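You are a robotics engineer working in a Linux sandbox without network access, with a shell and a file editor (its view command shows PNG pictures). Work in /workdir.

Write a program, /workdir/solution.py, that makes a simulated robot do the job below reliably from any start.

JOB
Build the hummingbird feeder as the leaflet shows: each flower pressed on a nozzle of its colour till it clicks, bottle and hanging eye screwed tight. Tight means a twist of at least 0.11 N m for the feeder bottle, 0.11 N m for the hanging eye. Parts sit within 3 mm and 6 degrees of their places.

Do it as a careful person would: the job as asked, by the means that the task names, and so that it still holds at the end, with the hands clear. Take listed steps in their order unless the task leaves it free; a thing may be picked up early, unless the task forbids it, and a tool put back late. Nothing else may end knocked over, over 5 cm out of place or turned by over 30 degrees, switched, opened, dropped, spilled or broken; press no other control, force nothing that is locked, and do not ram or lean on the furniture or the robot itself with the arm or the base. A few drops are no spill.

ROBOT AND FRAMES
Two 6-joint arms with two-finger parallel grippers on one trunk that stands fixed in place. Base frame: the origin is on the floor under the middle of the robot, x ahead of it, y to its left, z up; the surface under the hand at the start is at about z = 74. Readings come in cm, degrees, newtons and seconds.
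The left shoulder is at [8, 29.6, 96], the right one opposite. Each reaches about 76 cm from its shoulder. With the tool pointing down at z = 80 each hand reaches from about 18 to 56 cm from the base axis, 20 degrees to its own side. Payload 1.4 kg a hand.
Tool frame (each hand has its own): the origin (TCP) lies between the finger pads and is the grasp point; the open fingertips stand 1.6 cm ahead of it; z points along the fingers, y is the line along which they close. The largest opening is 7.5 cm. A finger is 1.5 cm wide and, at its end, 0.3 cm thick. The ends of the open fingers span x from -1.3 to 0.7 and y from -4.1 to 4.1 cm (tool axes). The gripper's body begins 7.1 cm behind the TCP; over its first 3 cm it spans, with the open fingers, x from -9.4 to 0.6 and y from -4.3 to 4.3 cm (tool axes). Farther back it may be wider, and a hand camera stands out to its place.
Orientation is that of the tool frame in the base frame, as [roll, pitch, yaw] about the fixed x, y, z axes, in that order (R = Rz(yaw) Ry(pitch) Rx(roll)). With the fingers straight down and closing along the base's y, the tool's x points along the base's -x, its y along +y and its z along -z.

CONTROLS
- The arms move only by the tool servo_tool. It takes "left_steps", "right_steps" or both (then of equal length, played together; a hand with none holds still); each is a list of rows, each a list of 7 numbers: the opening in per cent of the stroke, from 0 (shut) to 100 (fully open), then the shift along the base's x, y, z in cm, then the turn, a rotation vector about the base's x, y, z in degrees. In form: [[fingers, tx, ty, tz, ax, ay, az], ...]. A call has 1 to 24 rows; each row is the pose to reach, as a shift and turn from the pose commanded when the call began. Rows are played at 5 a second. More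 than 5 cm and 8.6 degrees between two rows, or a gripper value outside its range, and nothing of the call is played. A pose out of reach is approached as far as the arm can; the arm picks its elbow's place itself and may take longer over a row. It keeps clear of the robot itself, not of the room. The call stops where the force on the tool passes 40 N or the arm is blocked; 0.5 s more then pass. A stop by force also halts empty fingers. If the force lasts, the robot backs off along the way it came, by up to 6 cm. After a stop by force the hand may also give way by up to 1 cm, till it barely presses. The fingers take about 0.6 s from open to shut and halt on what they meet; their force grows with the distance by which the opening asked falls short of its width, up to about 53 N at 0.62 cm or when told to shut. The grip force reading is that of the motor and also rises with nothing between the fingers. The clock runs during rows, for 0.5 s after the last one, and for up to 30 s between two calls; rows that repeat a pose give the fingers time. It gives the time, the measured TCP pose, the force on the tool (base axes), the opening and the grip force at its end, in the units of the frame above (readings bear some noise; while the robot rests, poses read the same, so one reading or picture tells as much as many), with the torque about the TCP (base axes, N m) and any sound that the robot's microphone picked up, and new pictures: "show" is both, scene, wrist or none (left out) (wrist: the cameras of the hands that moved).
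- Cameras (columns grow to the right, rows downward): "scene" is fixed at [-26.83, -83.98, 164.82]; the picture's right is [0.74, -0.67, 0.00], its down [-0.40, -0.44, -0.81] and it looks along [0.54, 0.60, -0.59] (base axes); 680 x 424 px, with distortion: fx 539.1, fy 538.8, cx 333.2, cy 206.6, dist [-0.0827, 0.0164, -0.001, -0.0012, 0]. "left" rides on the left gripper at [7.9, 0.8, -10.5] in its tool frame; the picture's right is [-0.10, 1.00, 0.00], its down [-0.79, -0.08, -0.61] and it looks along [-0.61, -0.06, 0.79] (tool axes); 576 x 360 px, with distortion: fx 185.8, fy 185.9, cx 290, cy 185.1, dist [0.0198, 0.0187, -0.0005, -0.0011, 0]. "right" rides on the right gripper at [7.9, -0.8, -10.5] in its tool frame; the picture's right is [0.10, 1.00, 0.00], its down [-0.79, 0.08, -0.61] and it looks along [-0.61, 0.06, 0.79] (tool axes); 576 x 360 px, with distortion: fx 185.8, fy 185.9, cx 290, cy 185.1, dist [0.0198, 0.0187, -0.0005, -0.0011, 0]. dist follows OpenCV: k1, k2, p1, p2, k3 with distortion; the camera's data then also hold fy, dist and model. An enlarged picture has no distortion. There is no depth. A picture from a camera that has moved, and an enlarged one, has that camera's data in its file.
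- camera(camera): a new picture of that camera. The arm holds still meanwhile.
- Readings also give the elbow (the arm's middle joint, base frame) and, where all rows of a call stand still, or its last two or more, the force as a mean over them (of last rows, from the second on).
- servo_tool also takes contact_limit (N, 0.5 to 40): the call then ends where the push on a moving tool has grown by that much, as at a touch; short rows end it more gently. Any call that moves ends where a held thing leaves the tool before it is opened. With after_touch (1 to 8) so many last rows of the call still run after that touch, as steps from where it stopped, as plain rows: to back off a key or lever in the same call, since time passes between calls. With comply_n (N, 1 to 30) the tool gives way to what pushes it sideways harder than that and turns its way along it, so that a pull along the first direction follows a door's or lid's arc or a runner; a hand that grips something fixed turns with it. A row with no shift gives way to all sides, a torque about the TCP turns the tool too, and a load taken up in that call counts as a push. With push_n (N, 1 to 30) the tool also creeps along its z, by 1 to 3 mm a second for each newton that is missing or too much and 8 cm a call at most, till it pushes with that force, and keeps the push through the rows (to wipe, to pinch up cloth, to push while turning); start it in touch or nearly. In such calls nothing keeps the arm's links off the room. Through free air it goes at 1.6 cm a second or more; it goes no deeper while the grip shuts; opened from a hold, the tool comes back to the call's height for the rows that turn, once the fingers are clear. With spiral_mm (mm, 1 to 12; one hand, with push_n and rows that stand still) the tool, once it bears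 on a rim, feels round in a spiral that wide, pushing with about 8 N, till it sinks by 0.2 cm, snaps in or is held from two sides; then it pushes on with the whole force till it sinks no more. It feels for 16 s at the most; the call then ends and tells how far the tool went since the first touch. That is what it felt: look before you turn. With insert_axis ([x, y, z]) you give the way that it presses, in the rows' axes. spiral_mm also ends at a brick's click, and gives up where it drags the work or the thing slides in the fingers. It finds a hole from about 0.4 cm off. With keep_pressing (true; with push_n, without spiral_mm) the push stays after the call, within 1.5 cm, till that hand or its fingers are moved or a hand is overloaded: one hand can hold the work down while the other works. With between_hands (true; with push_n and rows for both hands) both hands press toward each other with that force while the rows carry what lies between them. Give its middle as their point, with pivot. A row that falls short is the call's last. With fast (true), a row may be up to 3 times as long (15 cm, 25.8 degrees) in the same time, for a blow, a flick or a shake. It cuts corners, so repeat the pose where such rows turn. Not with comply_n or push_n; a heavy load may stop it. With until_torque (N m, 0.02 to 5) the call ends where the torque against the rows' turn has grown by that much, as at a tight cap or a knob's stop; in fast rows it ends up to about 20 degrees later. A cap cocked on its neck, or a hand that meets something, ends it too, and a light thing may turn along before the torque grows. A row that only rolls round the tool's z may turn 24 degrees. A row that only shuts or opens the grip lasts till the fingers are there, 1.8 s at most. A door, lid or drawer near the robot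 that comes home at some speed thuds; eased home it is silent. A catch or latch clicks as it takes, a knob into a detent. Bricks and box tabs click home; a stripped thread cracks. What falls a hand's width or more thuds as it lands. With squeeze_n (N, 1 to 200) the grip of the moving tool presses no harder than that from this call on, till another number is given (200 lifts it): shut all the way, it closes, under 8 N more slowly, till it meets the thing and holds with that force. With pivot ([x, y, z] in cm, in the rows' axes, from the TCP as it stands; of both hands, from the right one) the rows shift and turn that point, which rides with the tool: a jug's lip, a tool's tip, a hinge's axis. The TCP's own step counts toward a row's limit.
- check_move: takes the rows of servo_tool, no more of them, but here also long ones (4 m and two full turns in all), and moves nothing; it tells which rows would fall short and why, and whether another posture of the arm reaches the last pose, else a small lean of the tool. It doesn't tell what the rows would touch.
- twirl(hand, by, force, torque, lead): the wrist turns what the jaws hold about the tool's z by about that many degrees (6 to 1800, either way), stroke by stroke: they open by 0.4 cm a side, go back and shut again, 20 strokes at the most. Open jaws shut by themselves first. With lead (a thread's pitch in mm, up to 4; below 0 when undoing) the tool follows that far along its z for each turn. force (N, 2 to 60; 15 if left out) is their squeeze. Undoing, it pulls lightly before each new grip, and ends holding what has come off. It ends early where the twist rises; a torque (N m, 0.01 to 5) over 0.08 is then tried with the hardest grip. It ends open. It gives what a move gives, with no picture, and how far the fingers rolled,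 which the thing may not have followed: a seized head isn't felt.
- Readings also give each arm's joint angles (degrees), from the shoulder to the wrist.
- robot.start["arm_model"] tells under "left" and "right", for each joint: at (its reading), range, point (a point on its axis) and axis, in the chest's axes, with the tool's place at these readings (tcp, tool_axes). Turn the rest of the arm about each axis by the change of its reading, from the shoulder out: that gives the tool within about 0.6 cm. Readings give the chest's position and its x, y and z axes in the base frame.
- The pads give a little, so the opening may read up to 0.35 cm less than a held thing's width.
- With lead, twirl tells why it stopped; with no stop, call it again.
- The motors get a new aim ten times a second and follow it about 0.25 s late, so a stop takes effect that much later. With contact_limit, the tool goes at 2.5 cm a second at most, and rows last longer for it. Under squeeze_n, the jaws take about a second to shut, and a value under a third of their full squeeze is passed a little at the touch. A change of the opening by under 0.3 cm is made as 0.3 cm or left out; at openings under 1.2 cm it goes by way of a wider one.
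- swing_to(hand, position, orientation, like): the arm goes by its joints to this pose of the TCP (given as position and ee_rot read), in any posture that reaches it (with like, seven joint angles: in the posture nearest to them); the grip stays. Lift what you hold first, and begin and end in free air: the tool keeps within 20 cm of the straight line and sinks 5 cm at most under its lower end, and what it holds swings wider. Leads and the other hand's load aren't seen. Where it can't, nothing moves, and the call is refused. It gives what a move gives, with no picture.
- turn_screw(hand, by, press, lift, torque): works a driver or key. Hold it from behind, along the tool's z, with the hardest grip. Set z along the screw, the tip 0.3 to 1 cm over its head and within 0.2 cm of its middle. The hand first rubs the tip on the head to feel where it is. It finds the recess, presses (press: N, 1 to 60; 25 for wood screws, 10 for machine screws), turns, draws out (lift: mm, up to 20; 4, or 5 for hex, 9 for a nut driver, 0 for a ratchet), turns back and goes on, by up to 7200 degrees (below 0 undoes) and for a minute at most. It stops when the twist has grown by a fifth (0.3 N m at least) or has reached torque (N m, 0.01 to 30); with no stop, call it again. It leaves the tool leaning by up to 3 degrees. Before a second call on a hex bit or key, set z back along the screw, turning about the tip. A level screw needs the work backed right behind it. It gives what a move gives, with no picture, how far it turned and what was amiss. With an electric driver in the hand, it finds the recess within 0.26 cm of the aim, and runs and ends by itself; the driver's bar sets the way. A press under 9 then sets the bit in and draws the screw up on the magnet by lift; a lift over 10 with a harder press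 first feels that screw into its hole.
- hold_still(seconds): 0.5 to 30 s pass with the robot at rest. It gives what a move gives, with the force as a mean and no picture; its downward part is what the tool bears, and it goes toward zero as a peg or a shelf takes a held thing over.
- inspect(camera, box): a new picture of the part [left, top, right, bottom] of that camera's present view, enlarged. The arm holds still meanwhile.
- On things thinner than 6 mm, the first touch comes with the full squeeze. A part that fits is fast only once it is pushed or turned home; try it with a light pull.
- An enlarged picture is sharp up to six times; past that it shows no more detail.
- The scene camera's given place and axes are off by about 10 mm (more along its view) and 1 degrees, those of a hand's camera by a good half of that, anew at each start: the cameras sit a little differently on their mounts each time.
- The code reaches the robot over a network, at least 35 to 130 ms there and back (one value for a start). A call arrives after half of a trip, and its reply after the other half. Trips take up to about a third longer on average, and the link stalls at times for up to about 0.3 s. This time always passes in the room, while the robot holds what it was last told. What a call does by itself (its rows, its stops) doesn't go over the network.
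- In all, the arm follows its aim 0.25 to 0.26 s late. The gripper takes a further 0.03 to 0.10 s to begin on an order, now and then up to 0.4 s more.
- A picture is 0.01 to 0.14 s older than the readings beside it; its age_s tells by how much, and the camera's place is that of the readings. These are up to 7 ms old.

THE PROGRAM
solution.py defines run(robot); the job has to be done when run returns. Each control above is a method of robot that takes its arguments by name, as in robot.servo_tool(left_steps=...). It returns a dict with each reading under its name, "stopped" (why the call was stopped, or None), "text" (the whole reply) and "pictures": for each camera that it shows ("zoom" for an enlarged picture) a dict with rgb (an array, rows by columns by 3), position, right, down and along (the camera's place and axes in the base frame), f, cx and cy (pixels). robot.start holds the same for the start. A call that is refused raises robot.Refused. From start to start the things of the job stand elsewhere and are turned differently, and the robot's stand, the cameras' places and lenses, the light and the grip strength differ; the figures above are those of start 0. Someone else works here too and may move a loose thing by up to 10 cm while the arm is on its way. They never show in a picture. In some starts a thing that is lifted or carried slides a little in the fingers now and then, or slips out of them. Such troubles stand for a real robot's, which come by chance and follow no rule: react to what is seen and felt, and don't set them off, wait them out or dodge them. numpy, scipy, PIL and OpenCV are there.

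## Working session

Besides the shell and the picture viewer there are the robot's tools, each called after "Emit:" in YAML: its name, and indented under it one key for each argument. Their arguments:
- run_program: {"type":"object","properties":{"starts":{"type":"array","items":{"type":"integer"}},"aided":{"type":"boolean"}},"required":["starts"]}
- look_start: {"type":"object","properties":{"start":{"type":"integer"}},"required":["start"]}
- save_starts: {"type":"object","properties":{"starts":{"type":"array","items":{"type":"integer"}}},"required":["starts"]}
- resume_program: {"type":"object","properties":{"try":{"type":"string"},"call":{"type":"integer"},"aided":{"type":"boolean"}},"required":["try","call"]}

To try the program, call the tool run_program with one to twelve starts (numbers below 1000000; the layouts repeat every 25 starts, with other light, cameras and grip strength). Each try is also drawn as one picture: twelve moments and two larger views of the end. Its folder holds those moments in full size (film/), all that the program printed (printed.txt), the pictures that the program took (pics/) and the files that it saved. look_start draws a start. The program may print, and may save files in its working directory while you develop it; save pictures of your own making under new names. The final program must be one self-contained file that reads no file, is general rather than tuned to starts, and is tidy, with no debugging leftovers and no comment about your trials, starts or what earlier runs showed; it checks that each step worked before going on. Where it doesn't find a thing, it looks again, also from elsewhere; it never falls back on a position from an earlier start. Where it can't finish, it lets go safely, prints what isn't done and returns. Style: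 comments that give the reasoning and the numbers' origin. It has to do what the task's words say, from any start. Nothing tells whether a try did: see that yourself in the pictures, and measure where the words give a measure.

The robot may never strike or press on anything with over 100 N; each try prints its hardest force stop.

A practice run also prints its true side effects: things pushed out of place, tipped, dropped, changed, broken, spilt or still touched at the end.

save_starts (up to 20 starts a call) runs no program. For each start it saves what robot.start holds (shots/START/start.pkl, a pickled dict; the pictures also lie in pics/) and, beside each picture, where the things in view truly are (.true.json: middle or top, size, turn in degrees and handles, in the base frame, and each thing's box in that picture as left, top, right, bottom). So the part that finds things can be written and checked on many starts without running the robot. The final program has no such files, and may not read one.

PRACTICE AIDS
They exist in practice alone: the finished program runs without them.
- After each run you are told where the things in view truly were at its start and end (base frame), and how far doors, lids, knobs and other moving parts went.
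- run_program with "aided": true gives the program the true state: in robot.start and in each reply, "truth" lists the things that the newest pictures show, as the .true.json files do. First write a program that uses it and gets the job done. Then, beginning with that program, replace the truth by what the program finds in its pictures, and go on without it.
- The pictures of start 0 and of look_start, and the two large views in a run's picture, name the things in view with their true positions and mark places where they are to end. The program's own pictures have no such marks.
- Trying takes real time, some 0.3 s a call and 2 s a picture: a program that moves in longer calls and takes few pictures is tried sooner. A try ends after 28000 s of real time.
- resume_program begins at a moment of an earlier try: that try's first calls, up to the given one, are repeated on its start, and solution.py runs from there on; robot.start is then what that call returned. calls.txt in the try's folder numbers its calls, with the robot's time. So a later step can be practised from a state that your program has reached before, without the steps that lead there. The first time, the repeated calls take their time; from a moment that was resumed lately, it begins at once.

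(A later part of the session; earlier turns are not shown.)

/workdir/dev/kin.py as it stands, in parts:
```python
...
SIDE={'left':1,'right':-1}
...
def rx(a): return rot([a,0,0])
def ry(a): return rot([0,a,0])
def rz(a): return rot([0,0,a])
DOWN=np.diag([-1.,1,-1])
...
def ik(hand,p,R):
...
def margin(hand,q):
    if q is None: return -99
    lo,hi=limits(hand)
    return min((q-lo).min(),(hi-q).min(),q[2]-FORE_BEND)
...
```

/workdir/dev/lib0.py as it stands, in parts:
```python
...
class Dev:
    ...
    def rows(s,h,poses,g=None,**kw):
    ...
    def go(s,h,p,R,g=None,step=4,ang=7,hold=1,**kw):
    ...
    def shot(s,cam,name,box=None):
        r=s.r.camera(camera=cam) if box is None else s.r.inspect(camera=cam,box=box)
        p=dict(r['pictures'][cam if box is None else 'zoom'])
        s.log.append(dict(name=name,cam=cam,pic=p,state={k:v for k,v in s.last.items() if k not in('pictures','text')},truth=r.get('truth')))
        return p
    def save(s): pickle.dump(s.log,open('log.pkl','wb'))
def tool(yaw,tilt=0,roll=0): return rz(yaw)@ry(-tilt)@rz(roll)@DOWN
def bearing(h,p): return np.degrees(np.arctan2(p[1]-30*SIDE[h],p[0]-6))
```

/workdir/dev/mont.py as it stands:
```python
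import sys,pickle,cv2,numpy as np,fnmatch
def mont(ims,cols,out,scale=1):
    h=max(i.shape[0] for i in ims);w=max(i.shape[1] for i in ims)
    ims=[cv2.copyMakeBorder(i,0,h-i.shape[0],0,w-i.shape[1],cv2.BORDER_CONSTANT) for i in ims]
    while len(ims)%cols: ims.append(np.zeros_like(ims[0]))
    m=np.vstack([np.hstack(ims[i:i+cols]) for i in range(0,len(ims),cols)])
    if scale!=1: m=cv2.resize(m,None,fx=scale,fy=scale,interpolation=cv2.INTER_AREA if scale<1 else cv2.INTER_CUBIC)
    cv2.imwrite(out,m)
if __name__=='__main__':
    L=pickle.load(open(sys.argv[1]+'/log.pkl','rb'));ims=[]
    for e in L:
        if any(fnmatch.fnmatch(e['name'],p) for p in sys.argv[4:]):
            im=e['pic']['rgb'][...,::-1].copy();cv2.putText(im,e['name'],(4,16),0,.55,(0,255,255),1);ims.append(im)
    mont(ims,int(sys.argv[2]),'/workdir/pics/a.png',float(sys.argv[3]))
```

View /workdir/pics/a.png

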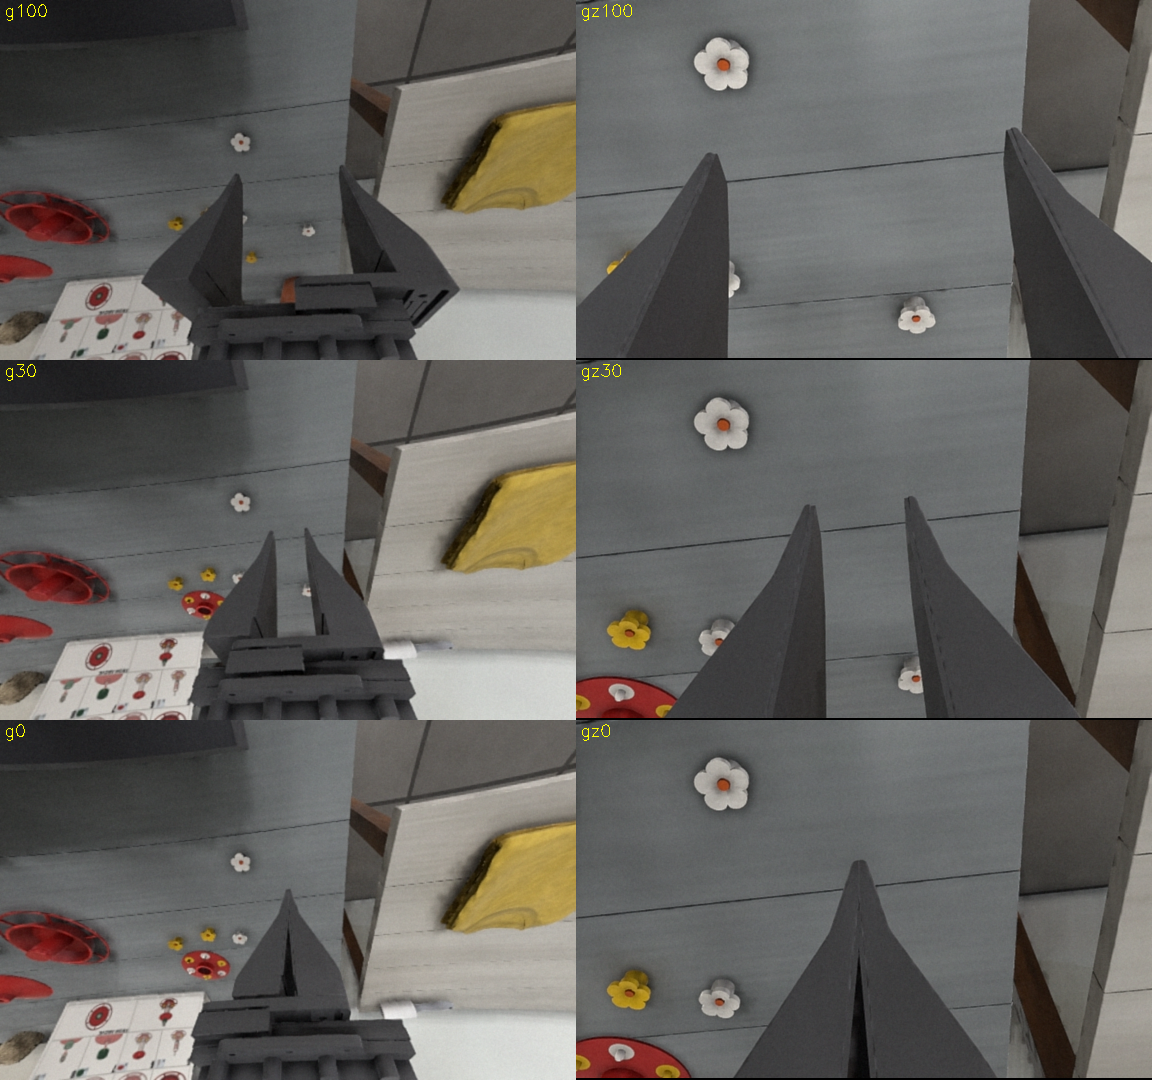

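```bash
cd /workdir/dev; python3 mont.py ../runs/003_start6 3 0.85 'p*'
```

```text
(no output)
```

View /workdir/pics/a.png

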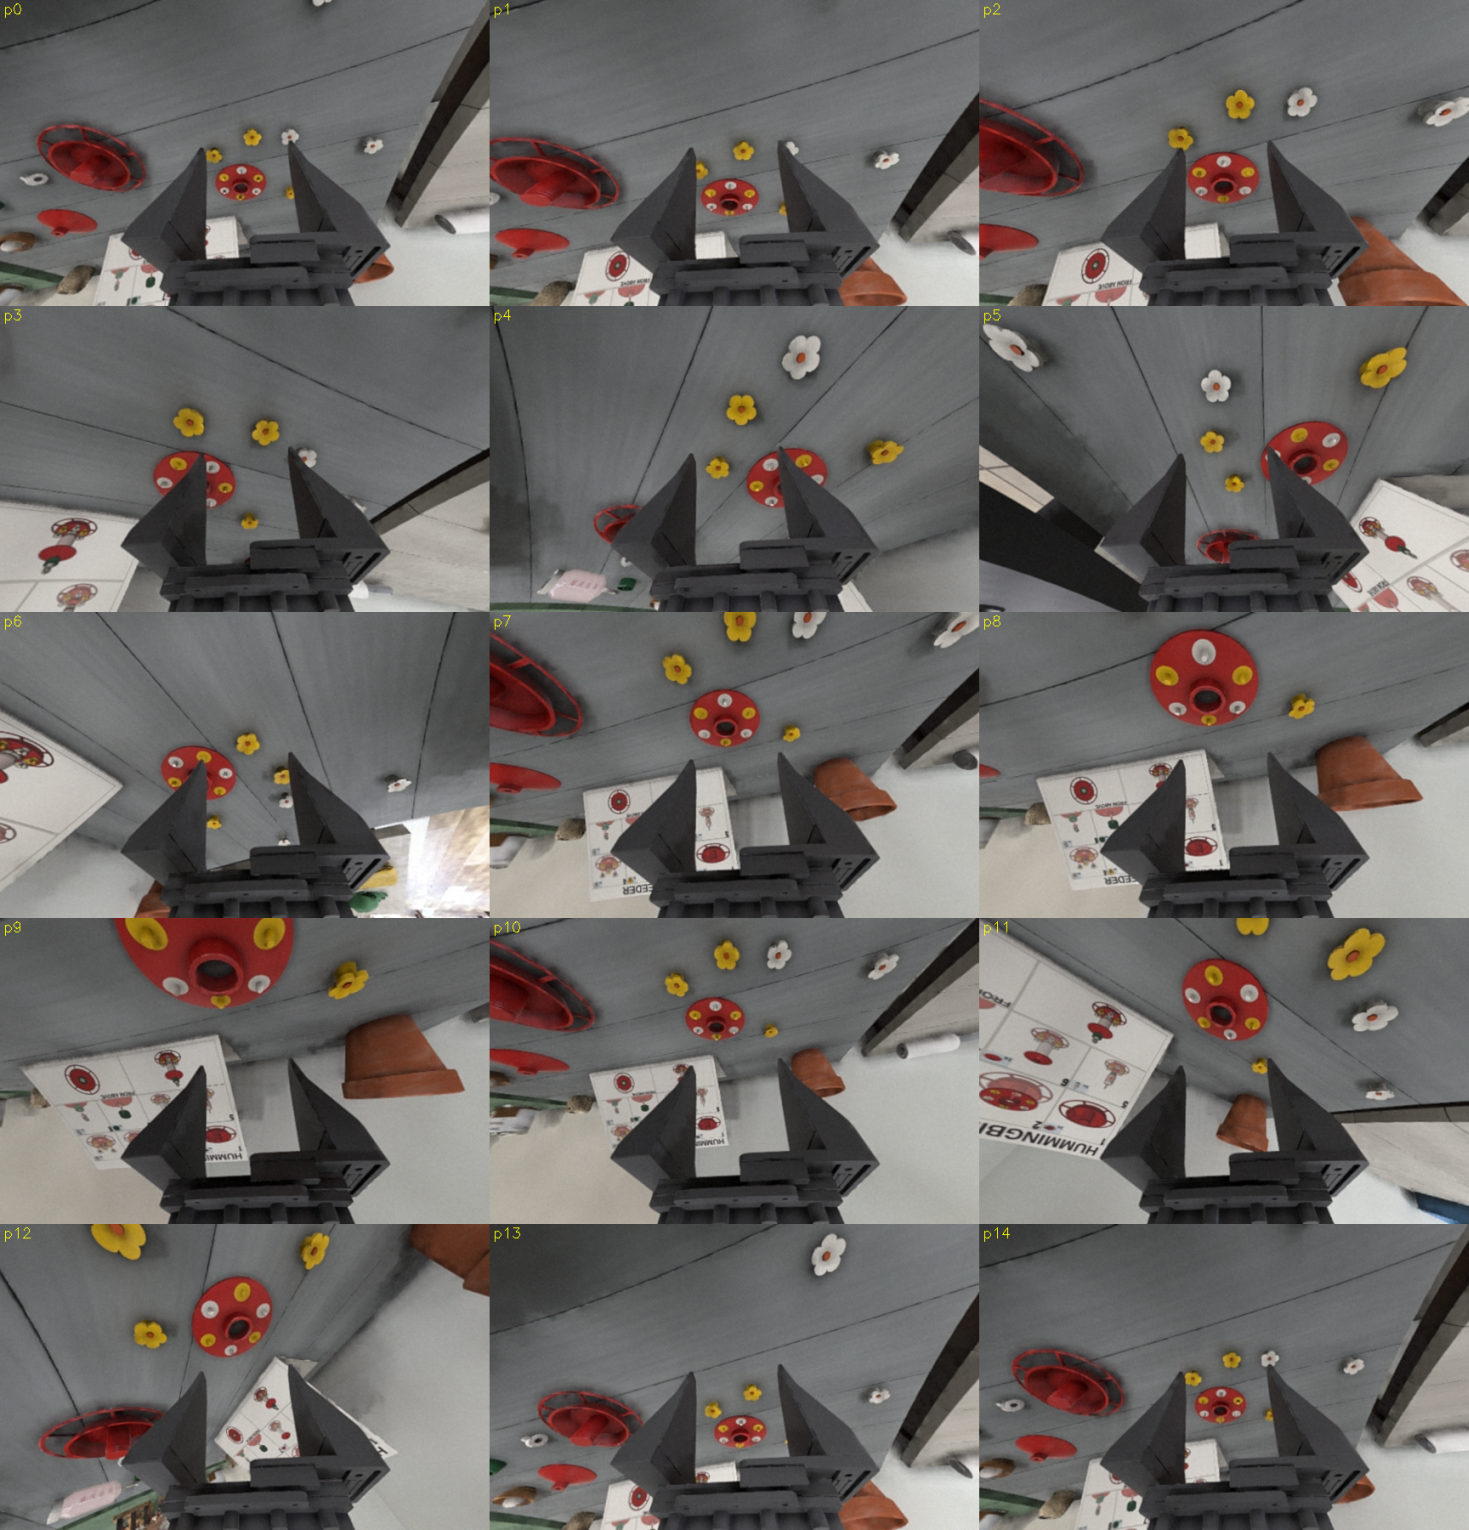

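```bash
cd /workdir/dev; cat > a1.py <<'EOF'
import pickle,cv2,numpy as np
from kin import *
from scipy.optimize import least_squares
np.set_printoptions(precision=2,suppress=True,linewidth=200)
L=pickle.load(open('../runs/003_start6/log.pkl','rb'))
print(L[8]['truth'][:2]); print({k:v for k,v in L[1]['pic'].items() if k!='rgb'})
def proj(pic,X,C=None,R=None):
    if C is None: C=pic['position'];R=np.array([pic['right'],pic['down'],pic['along']])
    Y=(np.asarray(X)-C)@R.T;x=Y[...,0]/Y[...,2];y=Y[...,1]/Y[...,2]
    if 'dist' in pic:
        k1,k2,p1,p2,k3=pic['dist'];r=x*x+y*y;g=1+k1*r+k2*r*r
        x,y=x*g+2*p1*x*y+p2*(r+2*x*x),y*g+p1*(r+2*y*y)+2*p2*x*y
    return np.stack([pic['f']*x+pic['cx'],pic.get('fy',pic['f'])*y+pic['cy']],-1)
fl=np.array([[66.7,30.2],[49.5,31.7],[49.4,15.8],[30.6,37.4],[47.5,24.7],[56.4,47.7]])
X=[[*f,76.1] for f in fl]
ims=[]
for e in L:
    if e['name'][0]!='p':continue
    pic=e['pic'];im=pic['rgb'][...,::-1].copy()
    for u in proj(pic,X): 
        if abs(u).max()<1e4: cv2.circle(im,tuple(int(round(a)) for a in u),2,(255,0,0),-1)
    t=np.linspace(0,6.3,60)
    for c,r,z in (((60.9,18.3),6.45,74.3),((44.9,-8.2),8.5,75.5)):
      for u in proj(pic,np.c_[c[0]+r*np.cos(t),c[1]+r*np.sin(t),t*0+z]):
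        if abs(u).max()<1e4: cv2.circle(im,tuple(int(round(a)) for a in u),1,(255,255,0),-1)
    ims.append(im)
from mont import mont
mont([ims[i] for i in (0,2,4,5,7,9)],2,'../pics/a.png')
EOF
python3 a1.py
```

```text
[{'name': 'feeder basin', 'centre': [44.9, -8.2, 76.7], 'size': [17.3, 17.3, 5.4], 'yaw': 62.0, 'tilt': 0, 'foot_top_z': [74.0, 79.4]}, {'name': 'feeder cover', 'centre': [60.9, 18.3, 74.9], 'size': [12.9, 12.9, 1.8], 'yaw': 101.0, 'tilt': 0, 'foot_top_z': [74.0, 75.8]}]
{'position': array([ 17.99,  47.45, 107.09]), 'right': array([0.09, 1.  , 0.01]), 'down': array([ 0.79, -0.08,  0.61]), 'along': array([ 0.6 , -0.05, -0.8 ]), 'f': 534.2, 'cx': 287.3, 'cy': 186.4, 'age_s': 0.043}
```

View /workdir/pics/a.png

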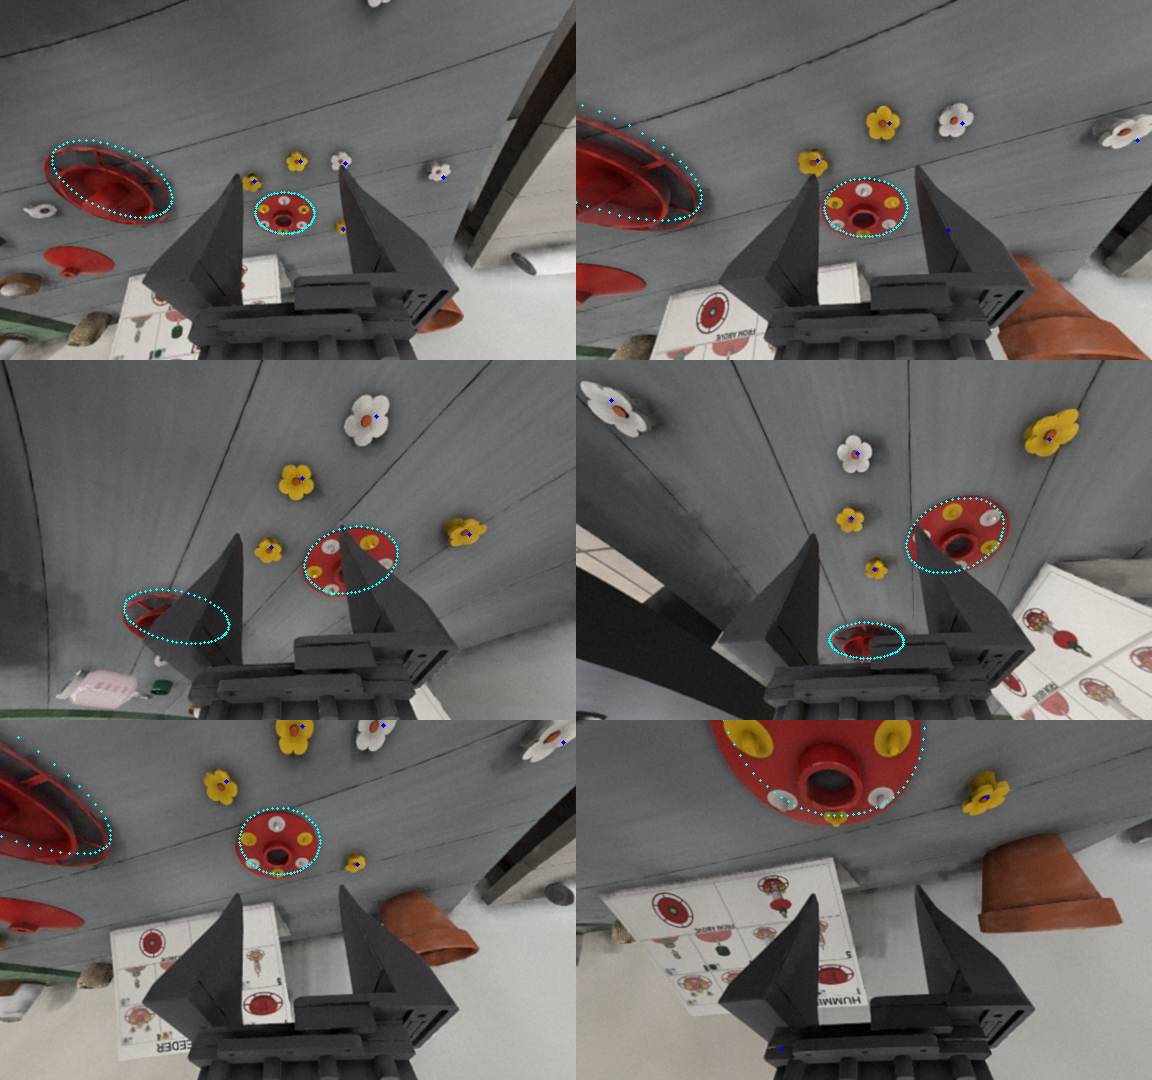

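```bash
cd /workdir/dev; cat > e2.py <<'EOF'
def proj(pic,X):
    C=pic['position'];R=np.array([pic['right'],pic['down'],pic['along']])
    Y=(np.asarray(X)-C)@R.T;x=Y[...,0]/Y[...,2];y=Y[...,1]/Y[...,2]
    if 'dist' in pic:
        k1,k2,p1,p2,k3=pic['dist'];r=x*x+y*y;g=1+k1*r+k2*r*r
        x,y=x*g+2*p1*x*y+p2*(r+2*x*x),y*g+p1*(r+2*y*y)+2*p2*x*y
    return np.stack([pic['f']*x+pic['cx'],pic.get('fy',pic['f'])*y+pic['cy']],-1)
def zoom(d,cam,name,pic,X,size):
    u=proj(pic,X); dist=np.linalg.norm(np.array(X)-pic['position'])
    H,W=pic['rgb'].shape[:2]
    hh=max(pic['f']*size/dist/2,H/12); hw=hh*W/H
    u=np.clip(u,[hw,hh],[W-hw,H-hh])
    return d.shot(cam,name,[int(u[0]-hw),int(u[1]-hh),int(u[0]+hw),int(u[1]+hh)])
def run(robot):
    d=Dev(robot); T={t['name']:t for t in robot.start['truth']}
    try:
        d.go('right',[15,-55,100],tool(-70)); d.go('left',[15,55,100],tool(70))
        sc=d.shot('scene','scene')
        for t in robot.start['truth']:
            zoom(d,'scene','s_'+t['name'].split()[-1],sc,t['centre'],max(t['size']))
        for h,n in (('right','feeder basin'),('right','rain hood'),('right','ant cup'),('right','hanging eye'),('right','feeder bottle'),('left','feeder cover'),('left','white feeder flower')):
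            c=np.array(T[n]['centre']); b=bearing(h,c); u=rz(b)@[1,0,0]
            for k,(p,R) in enumerate((((c-u*(1+T[n]['size'][0]*.5))*[1,1,0]+[0,0,84],tool(b,45)), ((c-u*4)*[1,1,0]+[0,0,88],tool(b,20)))):
                if margin(h,ik(h,p,R))<1: print('no',n,k);continue
                d.go(h,p+[0,0,5],R);d.go(h,p,R)
                pic=d.shot(h,f'w{k}_'+n.split()[-1]); zoom(d,h,f'z{k}_'+n.split()[-1],pic,c,max(T[n]['size'])*1.1+1)
                d.go(h,p+[0,0,5],R)
        # the right hand from the side
        d.go('right',[40,-5,90],tool(0,0,0),g=40); d.go('left',[40,10,92],tool(-90,45,0)@np.eye(3),g=100) if 0 else None
        sc=d.shot('scene','scene2'); zoom(d,'scene','fingers',sc,[40,-5,94],22); zoom(d,'scene','fingers2',sc,[40,-5,90],8)
    finally: d.save()
EOF
./mk e2.py
```

```text
(no output)
```

Emit:
run_program:
  starts: [3]
  aided: true

```text
start 3: the program crashed; ended at 67 s after 70 calls; force stops 0; side effects: none; picture: runs/004_start3/film.png
truly, at the start (base frame, cm): feeder basin middle [61.8, -6.8, 76.7], turned 103.0 degrees; feeder cover middle [25.2, 13.7, 74.9], turned 97.0 degrees; rain hood middle [58.2, -29.1, 75.7], turned 145.0 degrees; ant cup middle [45.5, -15.5, 75.0], turned -95.0 degrees; yellow feeder flower middle [55.3, 17.5, 75.0], turned 125.0 degrees; white feeder flower middle [49.1, 18.7, 75.0], turned 147.0 degrees; yellow feeder flower middle [35.0, 27.0, 75.0], turned 122.0 degrees; white feeder flower middle [48.7, 29.5, 75.0], turned 0.0 degrees; yellow feeder flower middle [62.1, 24.2, 75.0], turned -54.0 degrees; white feeder flower middle [63.5, 31.5, 75.0], turned -48.0 degrees; feeder bottle middle [39.1, 1.2, 76.8], turned 7.0 degrees; hanging eye middle [43.4, -23.1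, 74.9], turned 13.0 degrees
truly, at the end (base frame, cm): feeder basin middle [61.8, -6.8, 76.7], turned 103.0 degrees; feeder cover middle [25.2, 13.7, 74.9], turned 97.0 degrees; rain hood middle [58.2, -29.1, 75.7], turned 145.0 degrees; ant cup middle [45.5, -15.5, 75.0], turned -95.0 degrees; yellow feeder flower middle [55.3, 17.5, 75.0], turned 125.0 degrees; white feeder flower middle [49.1, 18.7, 75.0], turned 147.0 degrees; yellow feeder flower middle [35.0, 27.0, 75.0], turned 122.0 degrees; white feeder flower middle [48.7, 29.5, 75.0], turned 0.0 degrees; yellow feeder flower middle [62.1, 24.2, 75.0], turned -54.0 degrees; white feeder flower middle [63.5, 31.5, 75.0], turned -48.0 degrees; feeder bottle middle [39.1, 1.2, 76.8], turned 7.0 degrees; hanging eye middle [43.4, -23.1, 74.9], turned 13.0 degrees; clay plant pot middle [87.0, 42.0, 81.0], turned -90.0 degrees
no feeder basin 1
no feeder cover 0
Traceback (most recent call last):
  File "solution.py", line 106, in run
    d.go(h,p+[0,0,5],R);d.go(h,p,R)
    ~~~~^^^^^^^^^^^^^^^
  File "solution.py", line 64, in go
    assert margin(h,q1)>0,(h,p,q1)
           ^^^^^^^^^^^^^^
AssertionError: ('left', array([59.5, 31.4, 93. ]), None)
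```

```bash
cd /workdir/dev; python3 mont.py ../runs/004_start3 2 1 's_basin' s_cover s_hood s_bottle 'fing*'
```

```text
(no output)
```

View /workdir/pics/a.png

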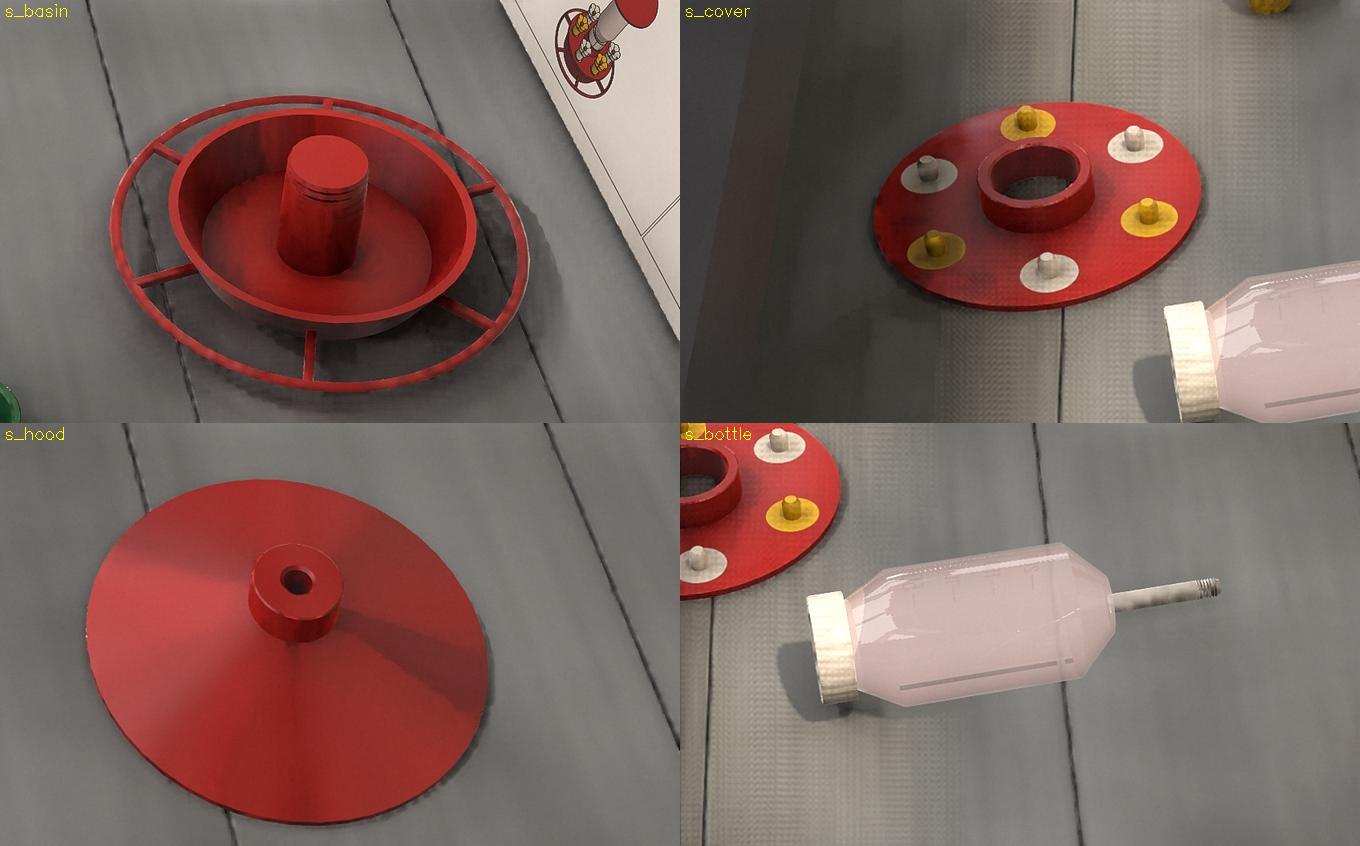

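```bash
cd /workdir/dev; python3 mont.py ../runs/004_start3 3 0.9 'z*' 
```

```text
(no output)
```

View /workdir/pics/a.png

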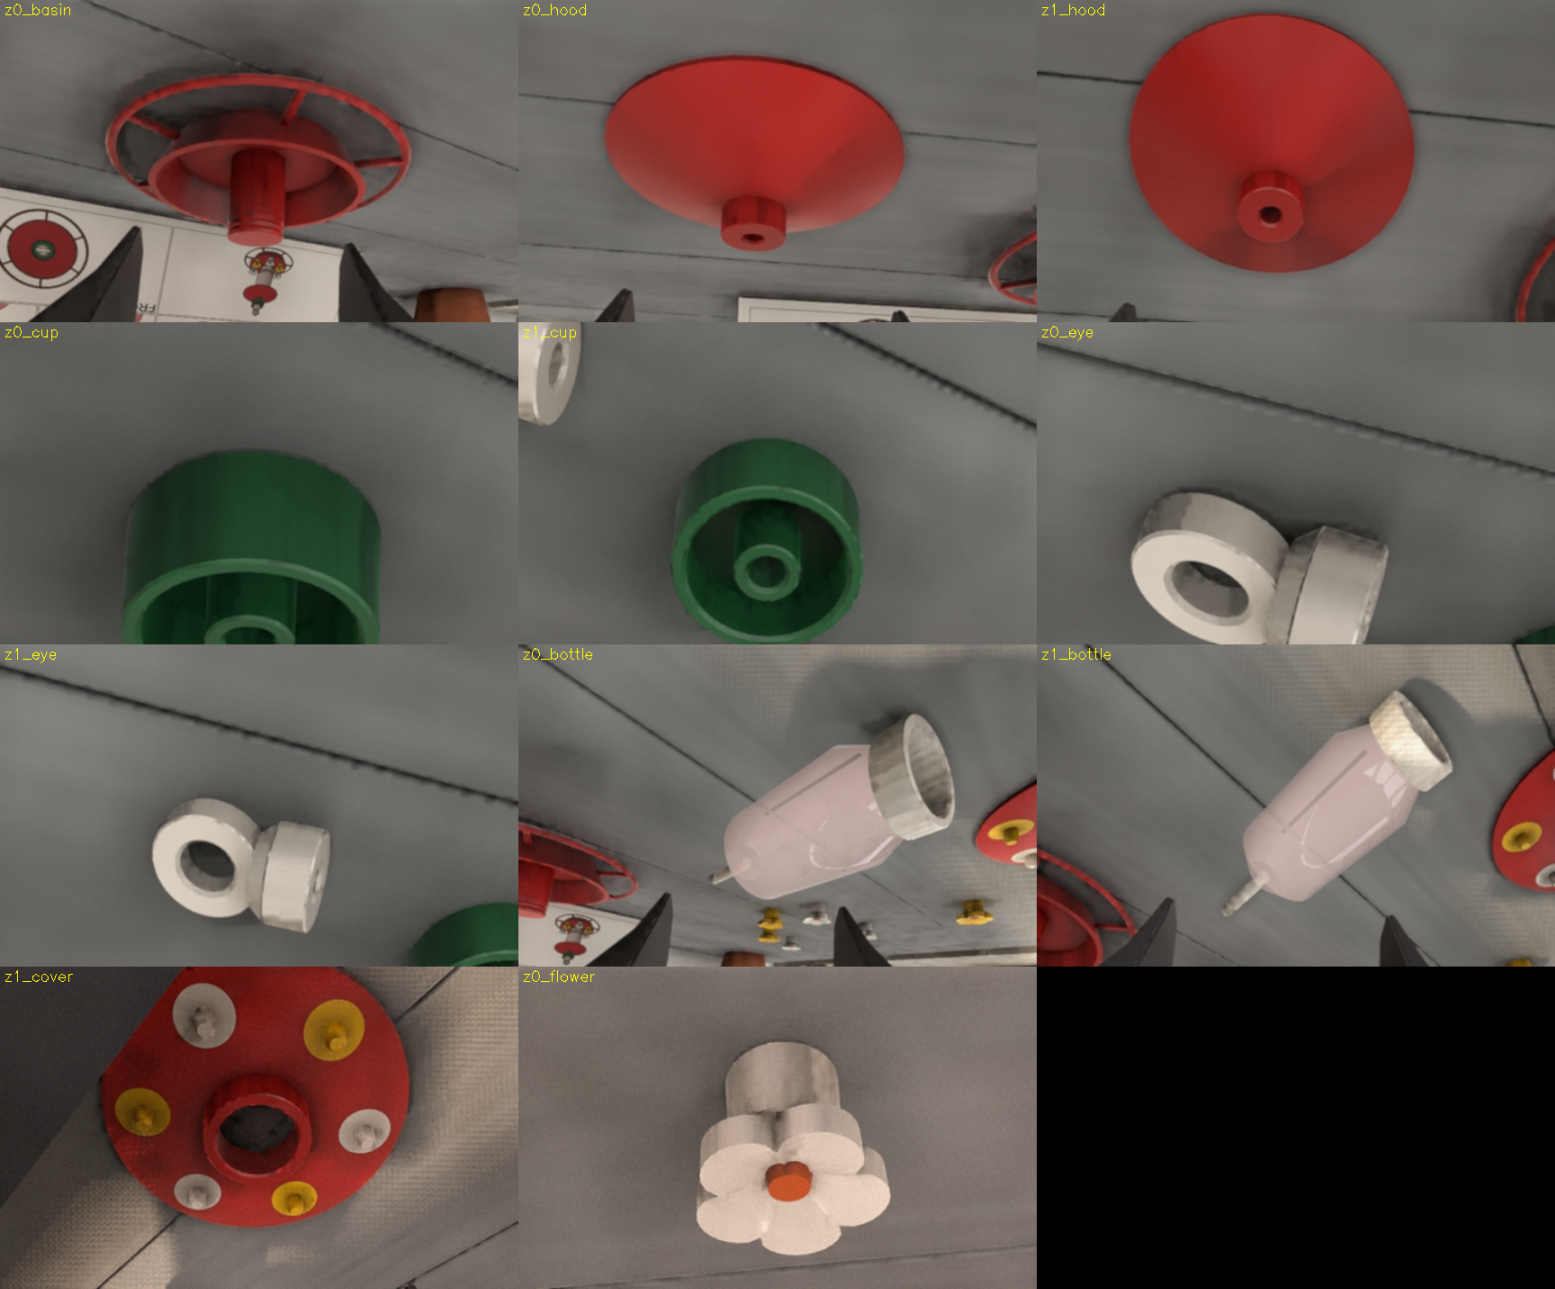

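```bash
cd /workdir/dev; cat > vis0.py <<'EOF'
import numpy as np, cv2
from kin import *
class Cam:
    def __init__(s,pic,C=None,R=None):
        s.rgb=pic['rgb'];s.pic=pic
        s.C=np.array(pic['position'],float) if C is None else C
        if R is None:
            u,_,v=np.linalg.svd(np.array([pic['right'],pic['down'],pic['along']]).T);R=u@v
        s.R=R
        s.f=np.array([pic['f'],pic.get('fy',pic['f'])]);s.c=np.array([pic['cx'],pic['cy']]);s.dist=np.array(pic.get('dist',[0]*5),float)
    def warp(s,xy):
        k1,k2,p1,p2,k3=s.dist;x,y=xy[...,0],xy[...,1];r=x*x+y*y;g=1+r*(k1+r*(k2+r*k3))
        return np.stack([x*g+2*p1*x*y+p2*(r+2*x*x),y*g+p1*(r+2*y*y)+2*p2*x*y],-1)
    def px(s,X):
        Y=(np.asarray(X,float)-s.C)@s.R
        return s.warp(Y[...,:2]/np.maximum(Y[...,2:],1e-3))*s.f+s.c
    def ray(s,u):
        d=(np.asarray(u,float)-s.c)/s.f;xy=d.copy()
        for _ in range(12): xy=xy+.8*(d-s.warp(xy))
        v=np.concatenate([xy,np.ones_like(xy[...,:1])],-1)@s.R.T
        return v/np.linalg.norm(v,axis=-1,keepdims=True)
    def on(s,u,z):
        v=s.ray(u);return s.C+v*((z-s.C[2])/v[...,2:])
def circ(r,z,n=90,c=(0,0)):
    t=np.arange(n)*2*np.pi/n
    return np.c_[c[0]+r*np.cos(t),c[1]+r*np.sin(t),np.full(n,z)]
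def dots(im,U,col=(0,255,255),k=1):
    for u in U:
        if np.all(np.abs(u)<1e4): cv2.circle(im,(int(round(((u[0]+.5)*k-.5)*16)),int(round(((u[1]+.5)*k-.5)*16))),12,col,-1,cv2.LINE_AA,4)
EOF
cat > a2.py <<'EOF'
import pickle
from vis0 import *
from mont import mont
L={e['name']:e for e in pickle.load(open('../runs/004_start3/log.pkl','rb'))}
from scipy.optimize import least_squares
def crop(n,box,k):
    im=L[n]['pic']['rgb'][...,::-1];x0,y0,x1,y1=box
    im=cv2.resize(im[y0:y1,x0:x1],None,fx=k,fy=k,interpolation=cv2.INTER_CUBIC)
    for x in range((x0//20+1)*20,x1,20): cv2.putText(im,str(x),(int((x-x0)*k)-10,10),0,.33,(0,255,255),1);cv2.line(im,(int((x-x0+.5)*k),12),(int((x-x0+.5)*k),18),(0,255,255))
    for y in range((y0//20+1)*20,y1,20): cv2.putText(im,str(y),(0,int((y-y0)*k)+4),0,.33,(0,255,255),1);cv2.line(im,(22,int((y-y0+.5)*k)),(28,int((y-y0+.5)*k)),(0,255,255))
    return im
def show(n,centre,circles,anchor,uv,k=2,R=np.eye(3),box=(0,0,680,423)):
    cam=Cam(L[n]['pic']);c=np.array(centre,float)
    d=np.linalg.norm(c+R@anchor-cam.C);c=cam.C+cam.ray(uv)*d-R@anchor
    im=cv2.resize(cam.rgb[...,::-1],None,fx=k,fy=k,interpolation=cv2.INTER_CUBIC)
    for cc in circles: dots(im,cam.px(circ(cc[0],cc[1],int(14+cc[0]*12),cc[2] if len(cc)>2 else (0,0))@R.T+c),k=k)
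    return im[box[1]*k:box[3]*k,box[0]*k:box[2]*k]
noz=[(r,z,(4.9*np.cos(a),4.9*np.sin(a))) for a in np.radians(97+60*np.arange(6)) for r,z in ((1.1,.3),(.3,1.2))]
a=rz(7)@ry(90)
ims=[show('s_basin',[61.8,-6.8,74],[(8.65,1.4),(8.25,1.4),(6.2,2.8),(5.8,2.8),(1.6,5.4),(1.6,.3),(4.7,.3),(5,0)],[0,0,5.4],[328,161],box=(90,70,550,410)),
show('s_cover',[25.2,13.7,74],[(6.45,0),(6.45,.3),(2.25,1.8),(1.8,1.8),(2.25,.3)]+noz,[0,0,1.8],[355,173],box=(130,40,590,380)),
show('s_hood',[58.2,-29.1,74],[(6.2,0),(6.2,.25),(1.4,3.4),(1.4,2.1),(.5,3.4)],[0,0,3.4],[296,156],box=(60,50,520,410)),
show('s_bottle',np.array([39.1,1.2,76.8])-a@[0,0,8.3],[(2.2,0),(2.2,1.6),(2.8,3.1),(2.8,10.2),(1.2,12),(.4,12),(.4,16.6)],[0,0,16.6],[538,163],R=a,box=(100,50,560,410))]
mont(ims,2,'../pics/a.png',.85)
EOF
python3 a2.py
```

```text
(no output)
```

View /workdir/pics/a.png

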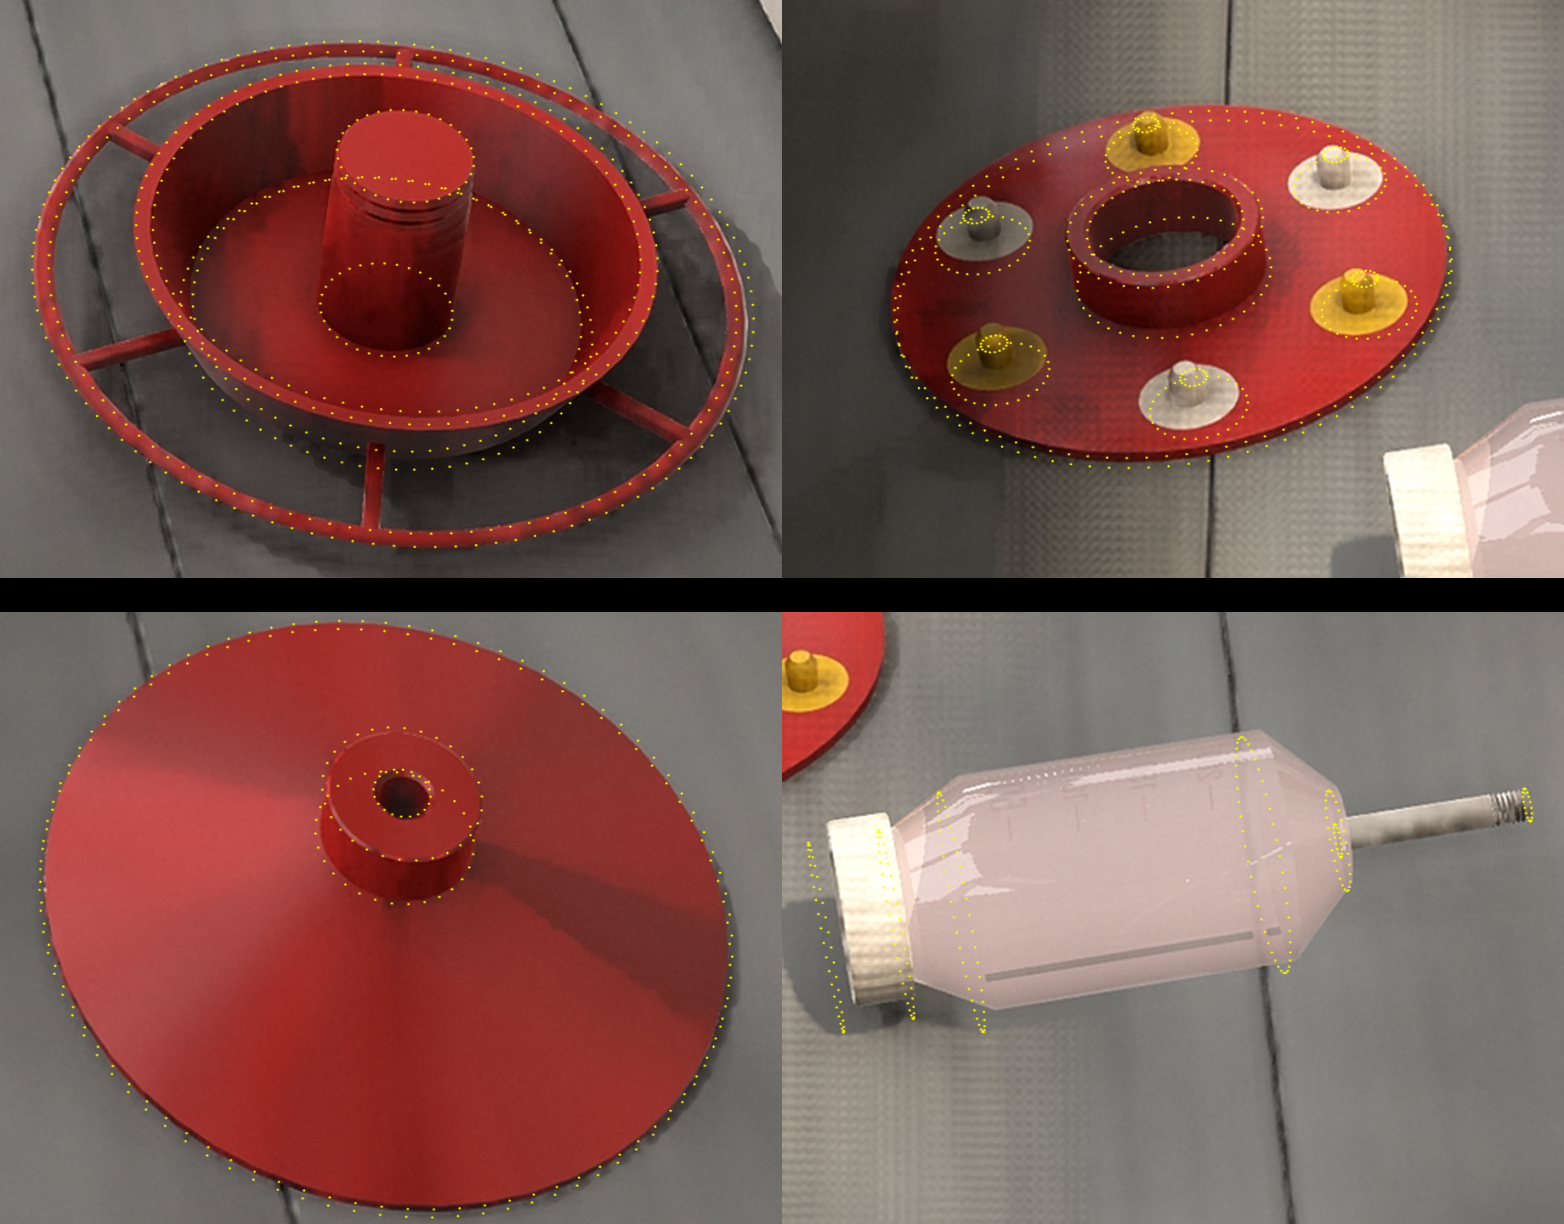

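```bash
cd /workdir/dev; python3 - <<'EOF'
s=open('e2.py').read()
open('lib0.py','a').write(s[:s.index('def run')])
EOF
cat > e3.py <<'EOF'
def run(robot):
    d=Dev(robot); T={t['name']:t for t in robot.start['truth']}
    rng=np.random.default_rng(1)
    try:
        park=lambda h: d.go(h,[15,55*SIDE[h],100],tool(70*SIDE[h]))
        park('left');park('right')
        sc=d.shot('scene','scene')
        for t in robot.start['truth']:
            if t['name'].split()[-1] in ('basin','cover','hood','bottle','eye','cup'): zoom(d,'scene','s_'+t['name'].split()[-1],sc,t['centre'],max(t['size']))
        for h in ('left','right'):
            k=0;s=SIDE[h]
            d.go(h,[35,20*s,96],tool(0),g=0)
            while k<26:
                p=np.array([rng.uniform(28,55),s*rng.uniform(-5,35),rng.uniform(89,100)])
                tilt=rng.choice([0,0,0,20,40]); roll=rng.choice([0,0,rng.uniform(-110,110),rng.uniform(-110,110)])
                side=rng.choice([0,0,0,rng.uniform(-25,25)])
                R=rz(bearing(h,p))@ry(-tilt)@rx(side)@rz(roll)@DOWN
                if margin(h,ik(h,p,R))<2: continue
                d.go(h,p,R); d.shot(h,f'{h[0]}{k}'); k+=1
            if h=='right':
                for j,roll in enumerate((0,60,-60)):
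                    d.go(h,[35,-25,90],tool(0,0,roll),g=40,hold=4)
                    sc=d.shot('scene','scene2'); zoom(d,'scene',f'fingersA{j}',sc,[35,-25,96],24); zoom(d,'scene',f'fingersB{j}',sc,[35,-25,91],8)
            park(h)
            for g in (100,40,0):
                d.rows(h,[d.cmd[h]]*3,g); d.shot(h,f'g{h[0]}{g}'); d.shot(h,f'gz{h[0]}{g}',[210,130,370,230])
    finally: d.save()
EOF
./mk e3.py
```

```text
(no output)
```

Emit:
run_program:
  starts: [3,6,10]
  aided: true

```text
start 3: the program ran to its end; ended at 205 s after 150 calls; force stops 0; side effects: none; picture: runs/005_start3/film.png
truly, at the start (base frame, cm): feeder basin middle [61.8, -6.8, 76.7], turned 103.0 degrees; feeder cover middle [25.2, 13.7, 74.9], turned 97.0 degrees; rain hood middle [58.2, -29.1, 75.7], turned 145.0 degrees; ant cup middle [45.5, -15.5, 75.0], turned -95.0 degrees; yellow feeder flower middle [55.3, 17.5, 75.0], turned 125.0 degrees; white feeder flower middle [49.1, 18.7, 75.0], turned 147.0 degrees; yellow feeder flower middle [35.0, 27.0, 75.0], turned 122.0 degrees; white feeder flower middle [48.7, 29.5, 75.0], turned 0.0 degrees; yellow feeder flower middle [62.1, 24.2, 75.0], turned -54.0 degrees; white feeder flower middle [63.5, 31.5, 75.0], turned -48.0 degrees; feeder bottle middle [39.1, 1.2, 76.8], turned 7.0 degrees; hanging eye middle [43.4, -23.1, 74.9], turned 13.0 degrees
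truly, at the end (base frame, cm): feeder basin middle [61.8, -6.8, 76.7], turned 103.0 degrees; feeder cover middle [25.2, 13.7, 74.9], turned 97.0 degrees; rain hood middle [58.2, -29.1, 75.7], turned 145.0 degrees; ant cup middle [45.5, -15.5, 75.0], turned -95.0 degrees; yellow feeder flower middle [55.3, 17.5, 75.0], turned 125.0 degrees; white feeder flower middle [49.1, 18.7, 75.0], turned 147.0 degrees; yellow feeder flower middle [35.0, 27.0, 75.0], turned 122.0 degrees; white feeder flower middle [48.7, 29.5, 75.0], turned 0.0 degrees; yellow feeder flower middle [62.1, 24.2, 75.0], turned -54.0 degrees; white feeder flower middle [63.5, 31.5, 75.0], turned -48.0 degrees; feeder bottle middle [39.1, 1.2, 76.8], turned 7.0 degrees; hanging eye middle [43.4, -23.1, 74.9], turned 13.0 degrees; table football ball middle [52.7, -51.7, 76.3], turned 50.0 degrees; small wooden dish middle [52.8, -52.1, 75.4], turned -119.0 degrees

start 6: the program ran to its end; ended at 192 s after 150 calls; force stops 0; side effects: none; picture: runs/005_start6/film.png
truly, at the start (base frame, cm): feeder basin middle [44.9, -8.2, 76.7], turned 62.0 degrees; feeder cover middle [60.9, 18.3, 74.9], turned 101.0 degrees; rain hood middle [61.2, -33.7, 75.7], turned -153.0 degrees; ant cup middle [48.8, -40.1, 75.0], turned 78.0 degrees; yellow feeder flower middle [66.7, 30.2, 75.0], turned 81.0 degrees; white feeder flower middle [49.5, 31.7, 75.0], turned 103.0 degrees; yellow feeder flower middle [49.4, 15.8, 75.0], turned 14.0 degrees; white feeder flower middle [30.6, 37.4, 75.0], turned 125.0 degrees; yellow feeder flower middle [47.5, 24.7, 75.0], turned 106.0 degrees; white feeder flower middle [56.4, 47.7, 75.0], turned -52.0 degrees; feeder bottle middle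 [39.7, -38.9, 76.8], turned -16.0 degrees; hanging eye middle [45.1, -23.8, 74.9], turned 4.0 degrees
truly, at the end (base frame, cm): feeder basin middle [44.9, -8.2, 76.7], turned 62.0 degrees; feeder cover middle [60.9, 18.3, 74.9], turned 101.0 degrees; rain hood middle [61.2, -33.7, 75.7], turned -153.0 degrees; ant cup middle [48.8, -40.1, 75.0], turned 78.0 degrees; yellow feeder flower middle [66.7, 30.2, 75.0], turned 81.0 degrees; white feeder flower middle [49.5, 31.7, 75.0], turned 103.0 degrees; yellow feeder flower middle [49.4, 15.8, 75.0], turned 14.0 degrees; white feeder flower middle [30.6, 37.4, 75.0], turned 125.0 degrees; yellow feeder flower middle [47.5, 24.7, 75.0], turned 106.0 degrees; white feeder flower middle [56.4, 47.7, 75.0], turned -52.0 degrees; feeder bottle middle [39.7, -38.9, 76.8], turned -16.0 degrees; hanging eye middle [45.1, -23.8, 74.9], turned 4.0 degrees

start 10: the program ran to its end; ended at 206 s after 150 calls; force stops 0; side effects: none; picture: runs/005_start10/film.png
truly, at the start (base frame, cm): feeder basin middle [34.2, 1.1, 76.7], turned -49.0 degrees; feeder cover middle [63.6, 5.3, 74.9], turned 80.0 degrees; rain hood middle [63.2, -15.2, 75.7], turned -91.0 degrees; ant cup middle [42.8, -22.2, 75.0], turned -12.0 degrees; yellow feeder flower middle [58.8, 18.0, 75.0], turned -136.0 degrees; white feeder flower middle [32.9, 17.4, 75.0], turned -37.0 degrees; yellow feeder flower middle [56.0, 31.7, 75.0], turned 20.0 degrees; white feeder flower middle [28.5, 37.0, 75.0], turned 98.0 degrees; yellow feeder flower middle [50.8, 41.0, 75.0], turned -179.0 degrees; white feeder flower middle [67.6, 35.3, 75.0], turned 25.0 degrees; feeder bottle middle [38.5, -34.3, 76.8], turned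 39.0 degrees; hanging eye middle [51.7, -10.0, 74.9], turned -126.0 degrees
truly, at the end (base frame, cm): feeder basin middle [34.2, 1.1, 76.7], turned -49.0 degrees; feeder cover middle [63.6, 5.3, 74.9], turned 80.0 degrees; rain hood middle [63.2, -15.2, 75.7], turned -91.0 degrees; ant cup middle [42.8, -22.2, 75.0], turned -12.0 degrees; yellow feeder flower middle [58.8, 18.0, 75.0], turned -136.0 degrees; white feeder flower middle [32.9, 17.4, 75.0], turned -37.0 degrees; yellow feeder flower middle [56.0, 31.7, 75.0], turned 20.0 degrees; white feeder flower middle [28.5, 37.0, 75.0], turned 98.0 degrees; yellow feeder flower middle [50.8, 41.0, 75.0], turned -179.0 degrees; white feeder flower middle [67.6, 35.3, 75.0], turned 25.0 degrees; feeder bottle middle [38.5, -34.3, 76.8], turned 39.0 degrees; hanging eye middle [51.7, -10.0, 74.9], turned -126.0 degrees
```

```bash
cd /workdir/dev; ls ../runs; python3 mont.py ../runs/005_start3 2 1 'fing*'
```

```text
002_start6
003_start6
004_start3
005_start10
005_start3
005_start6
```

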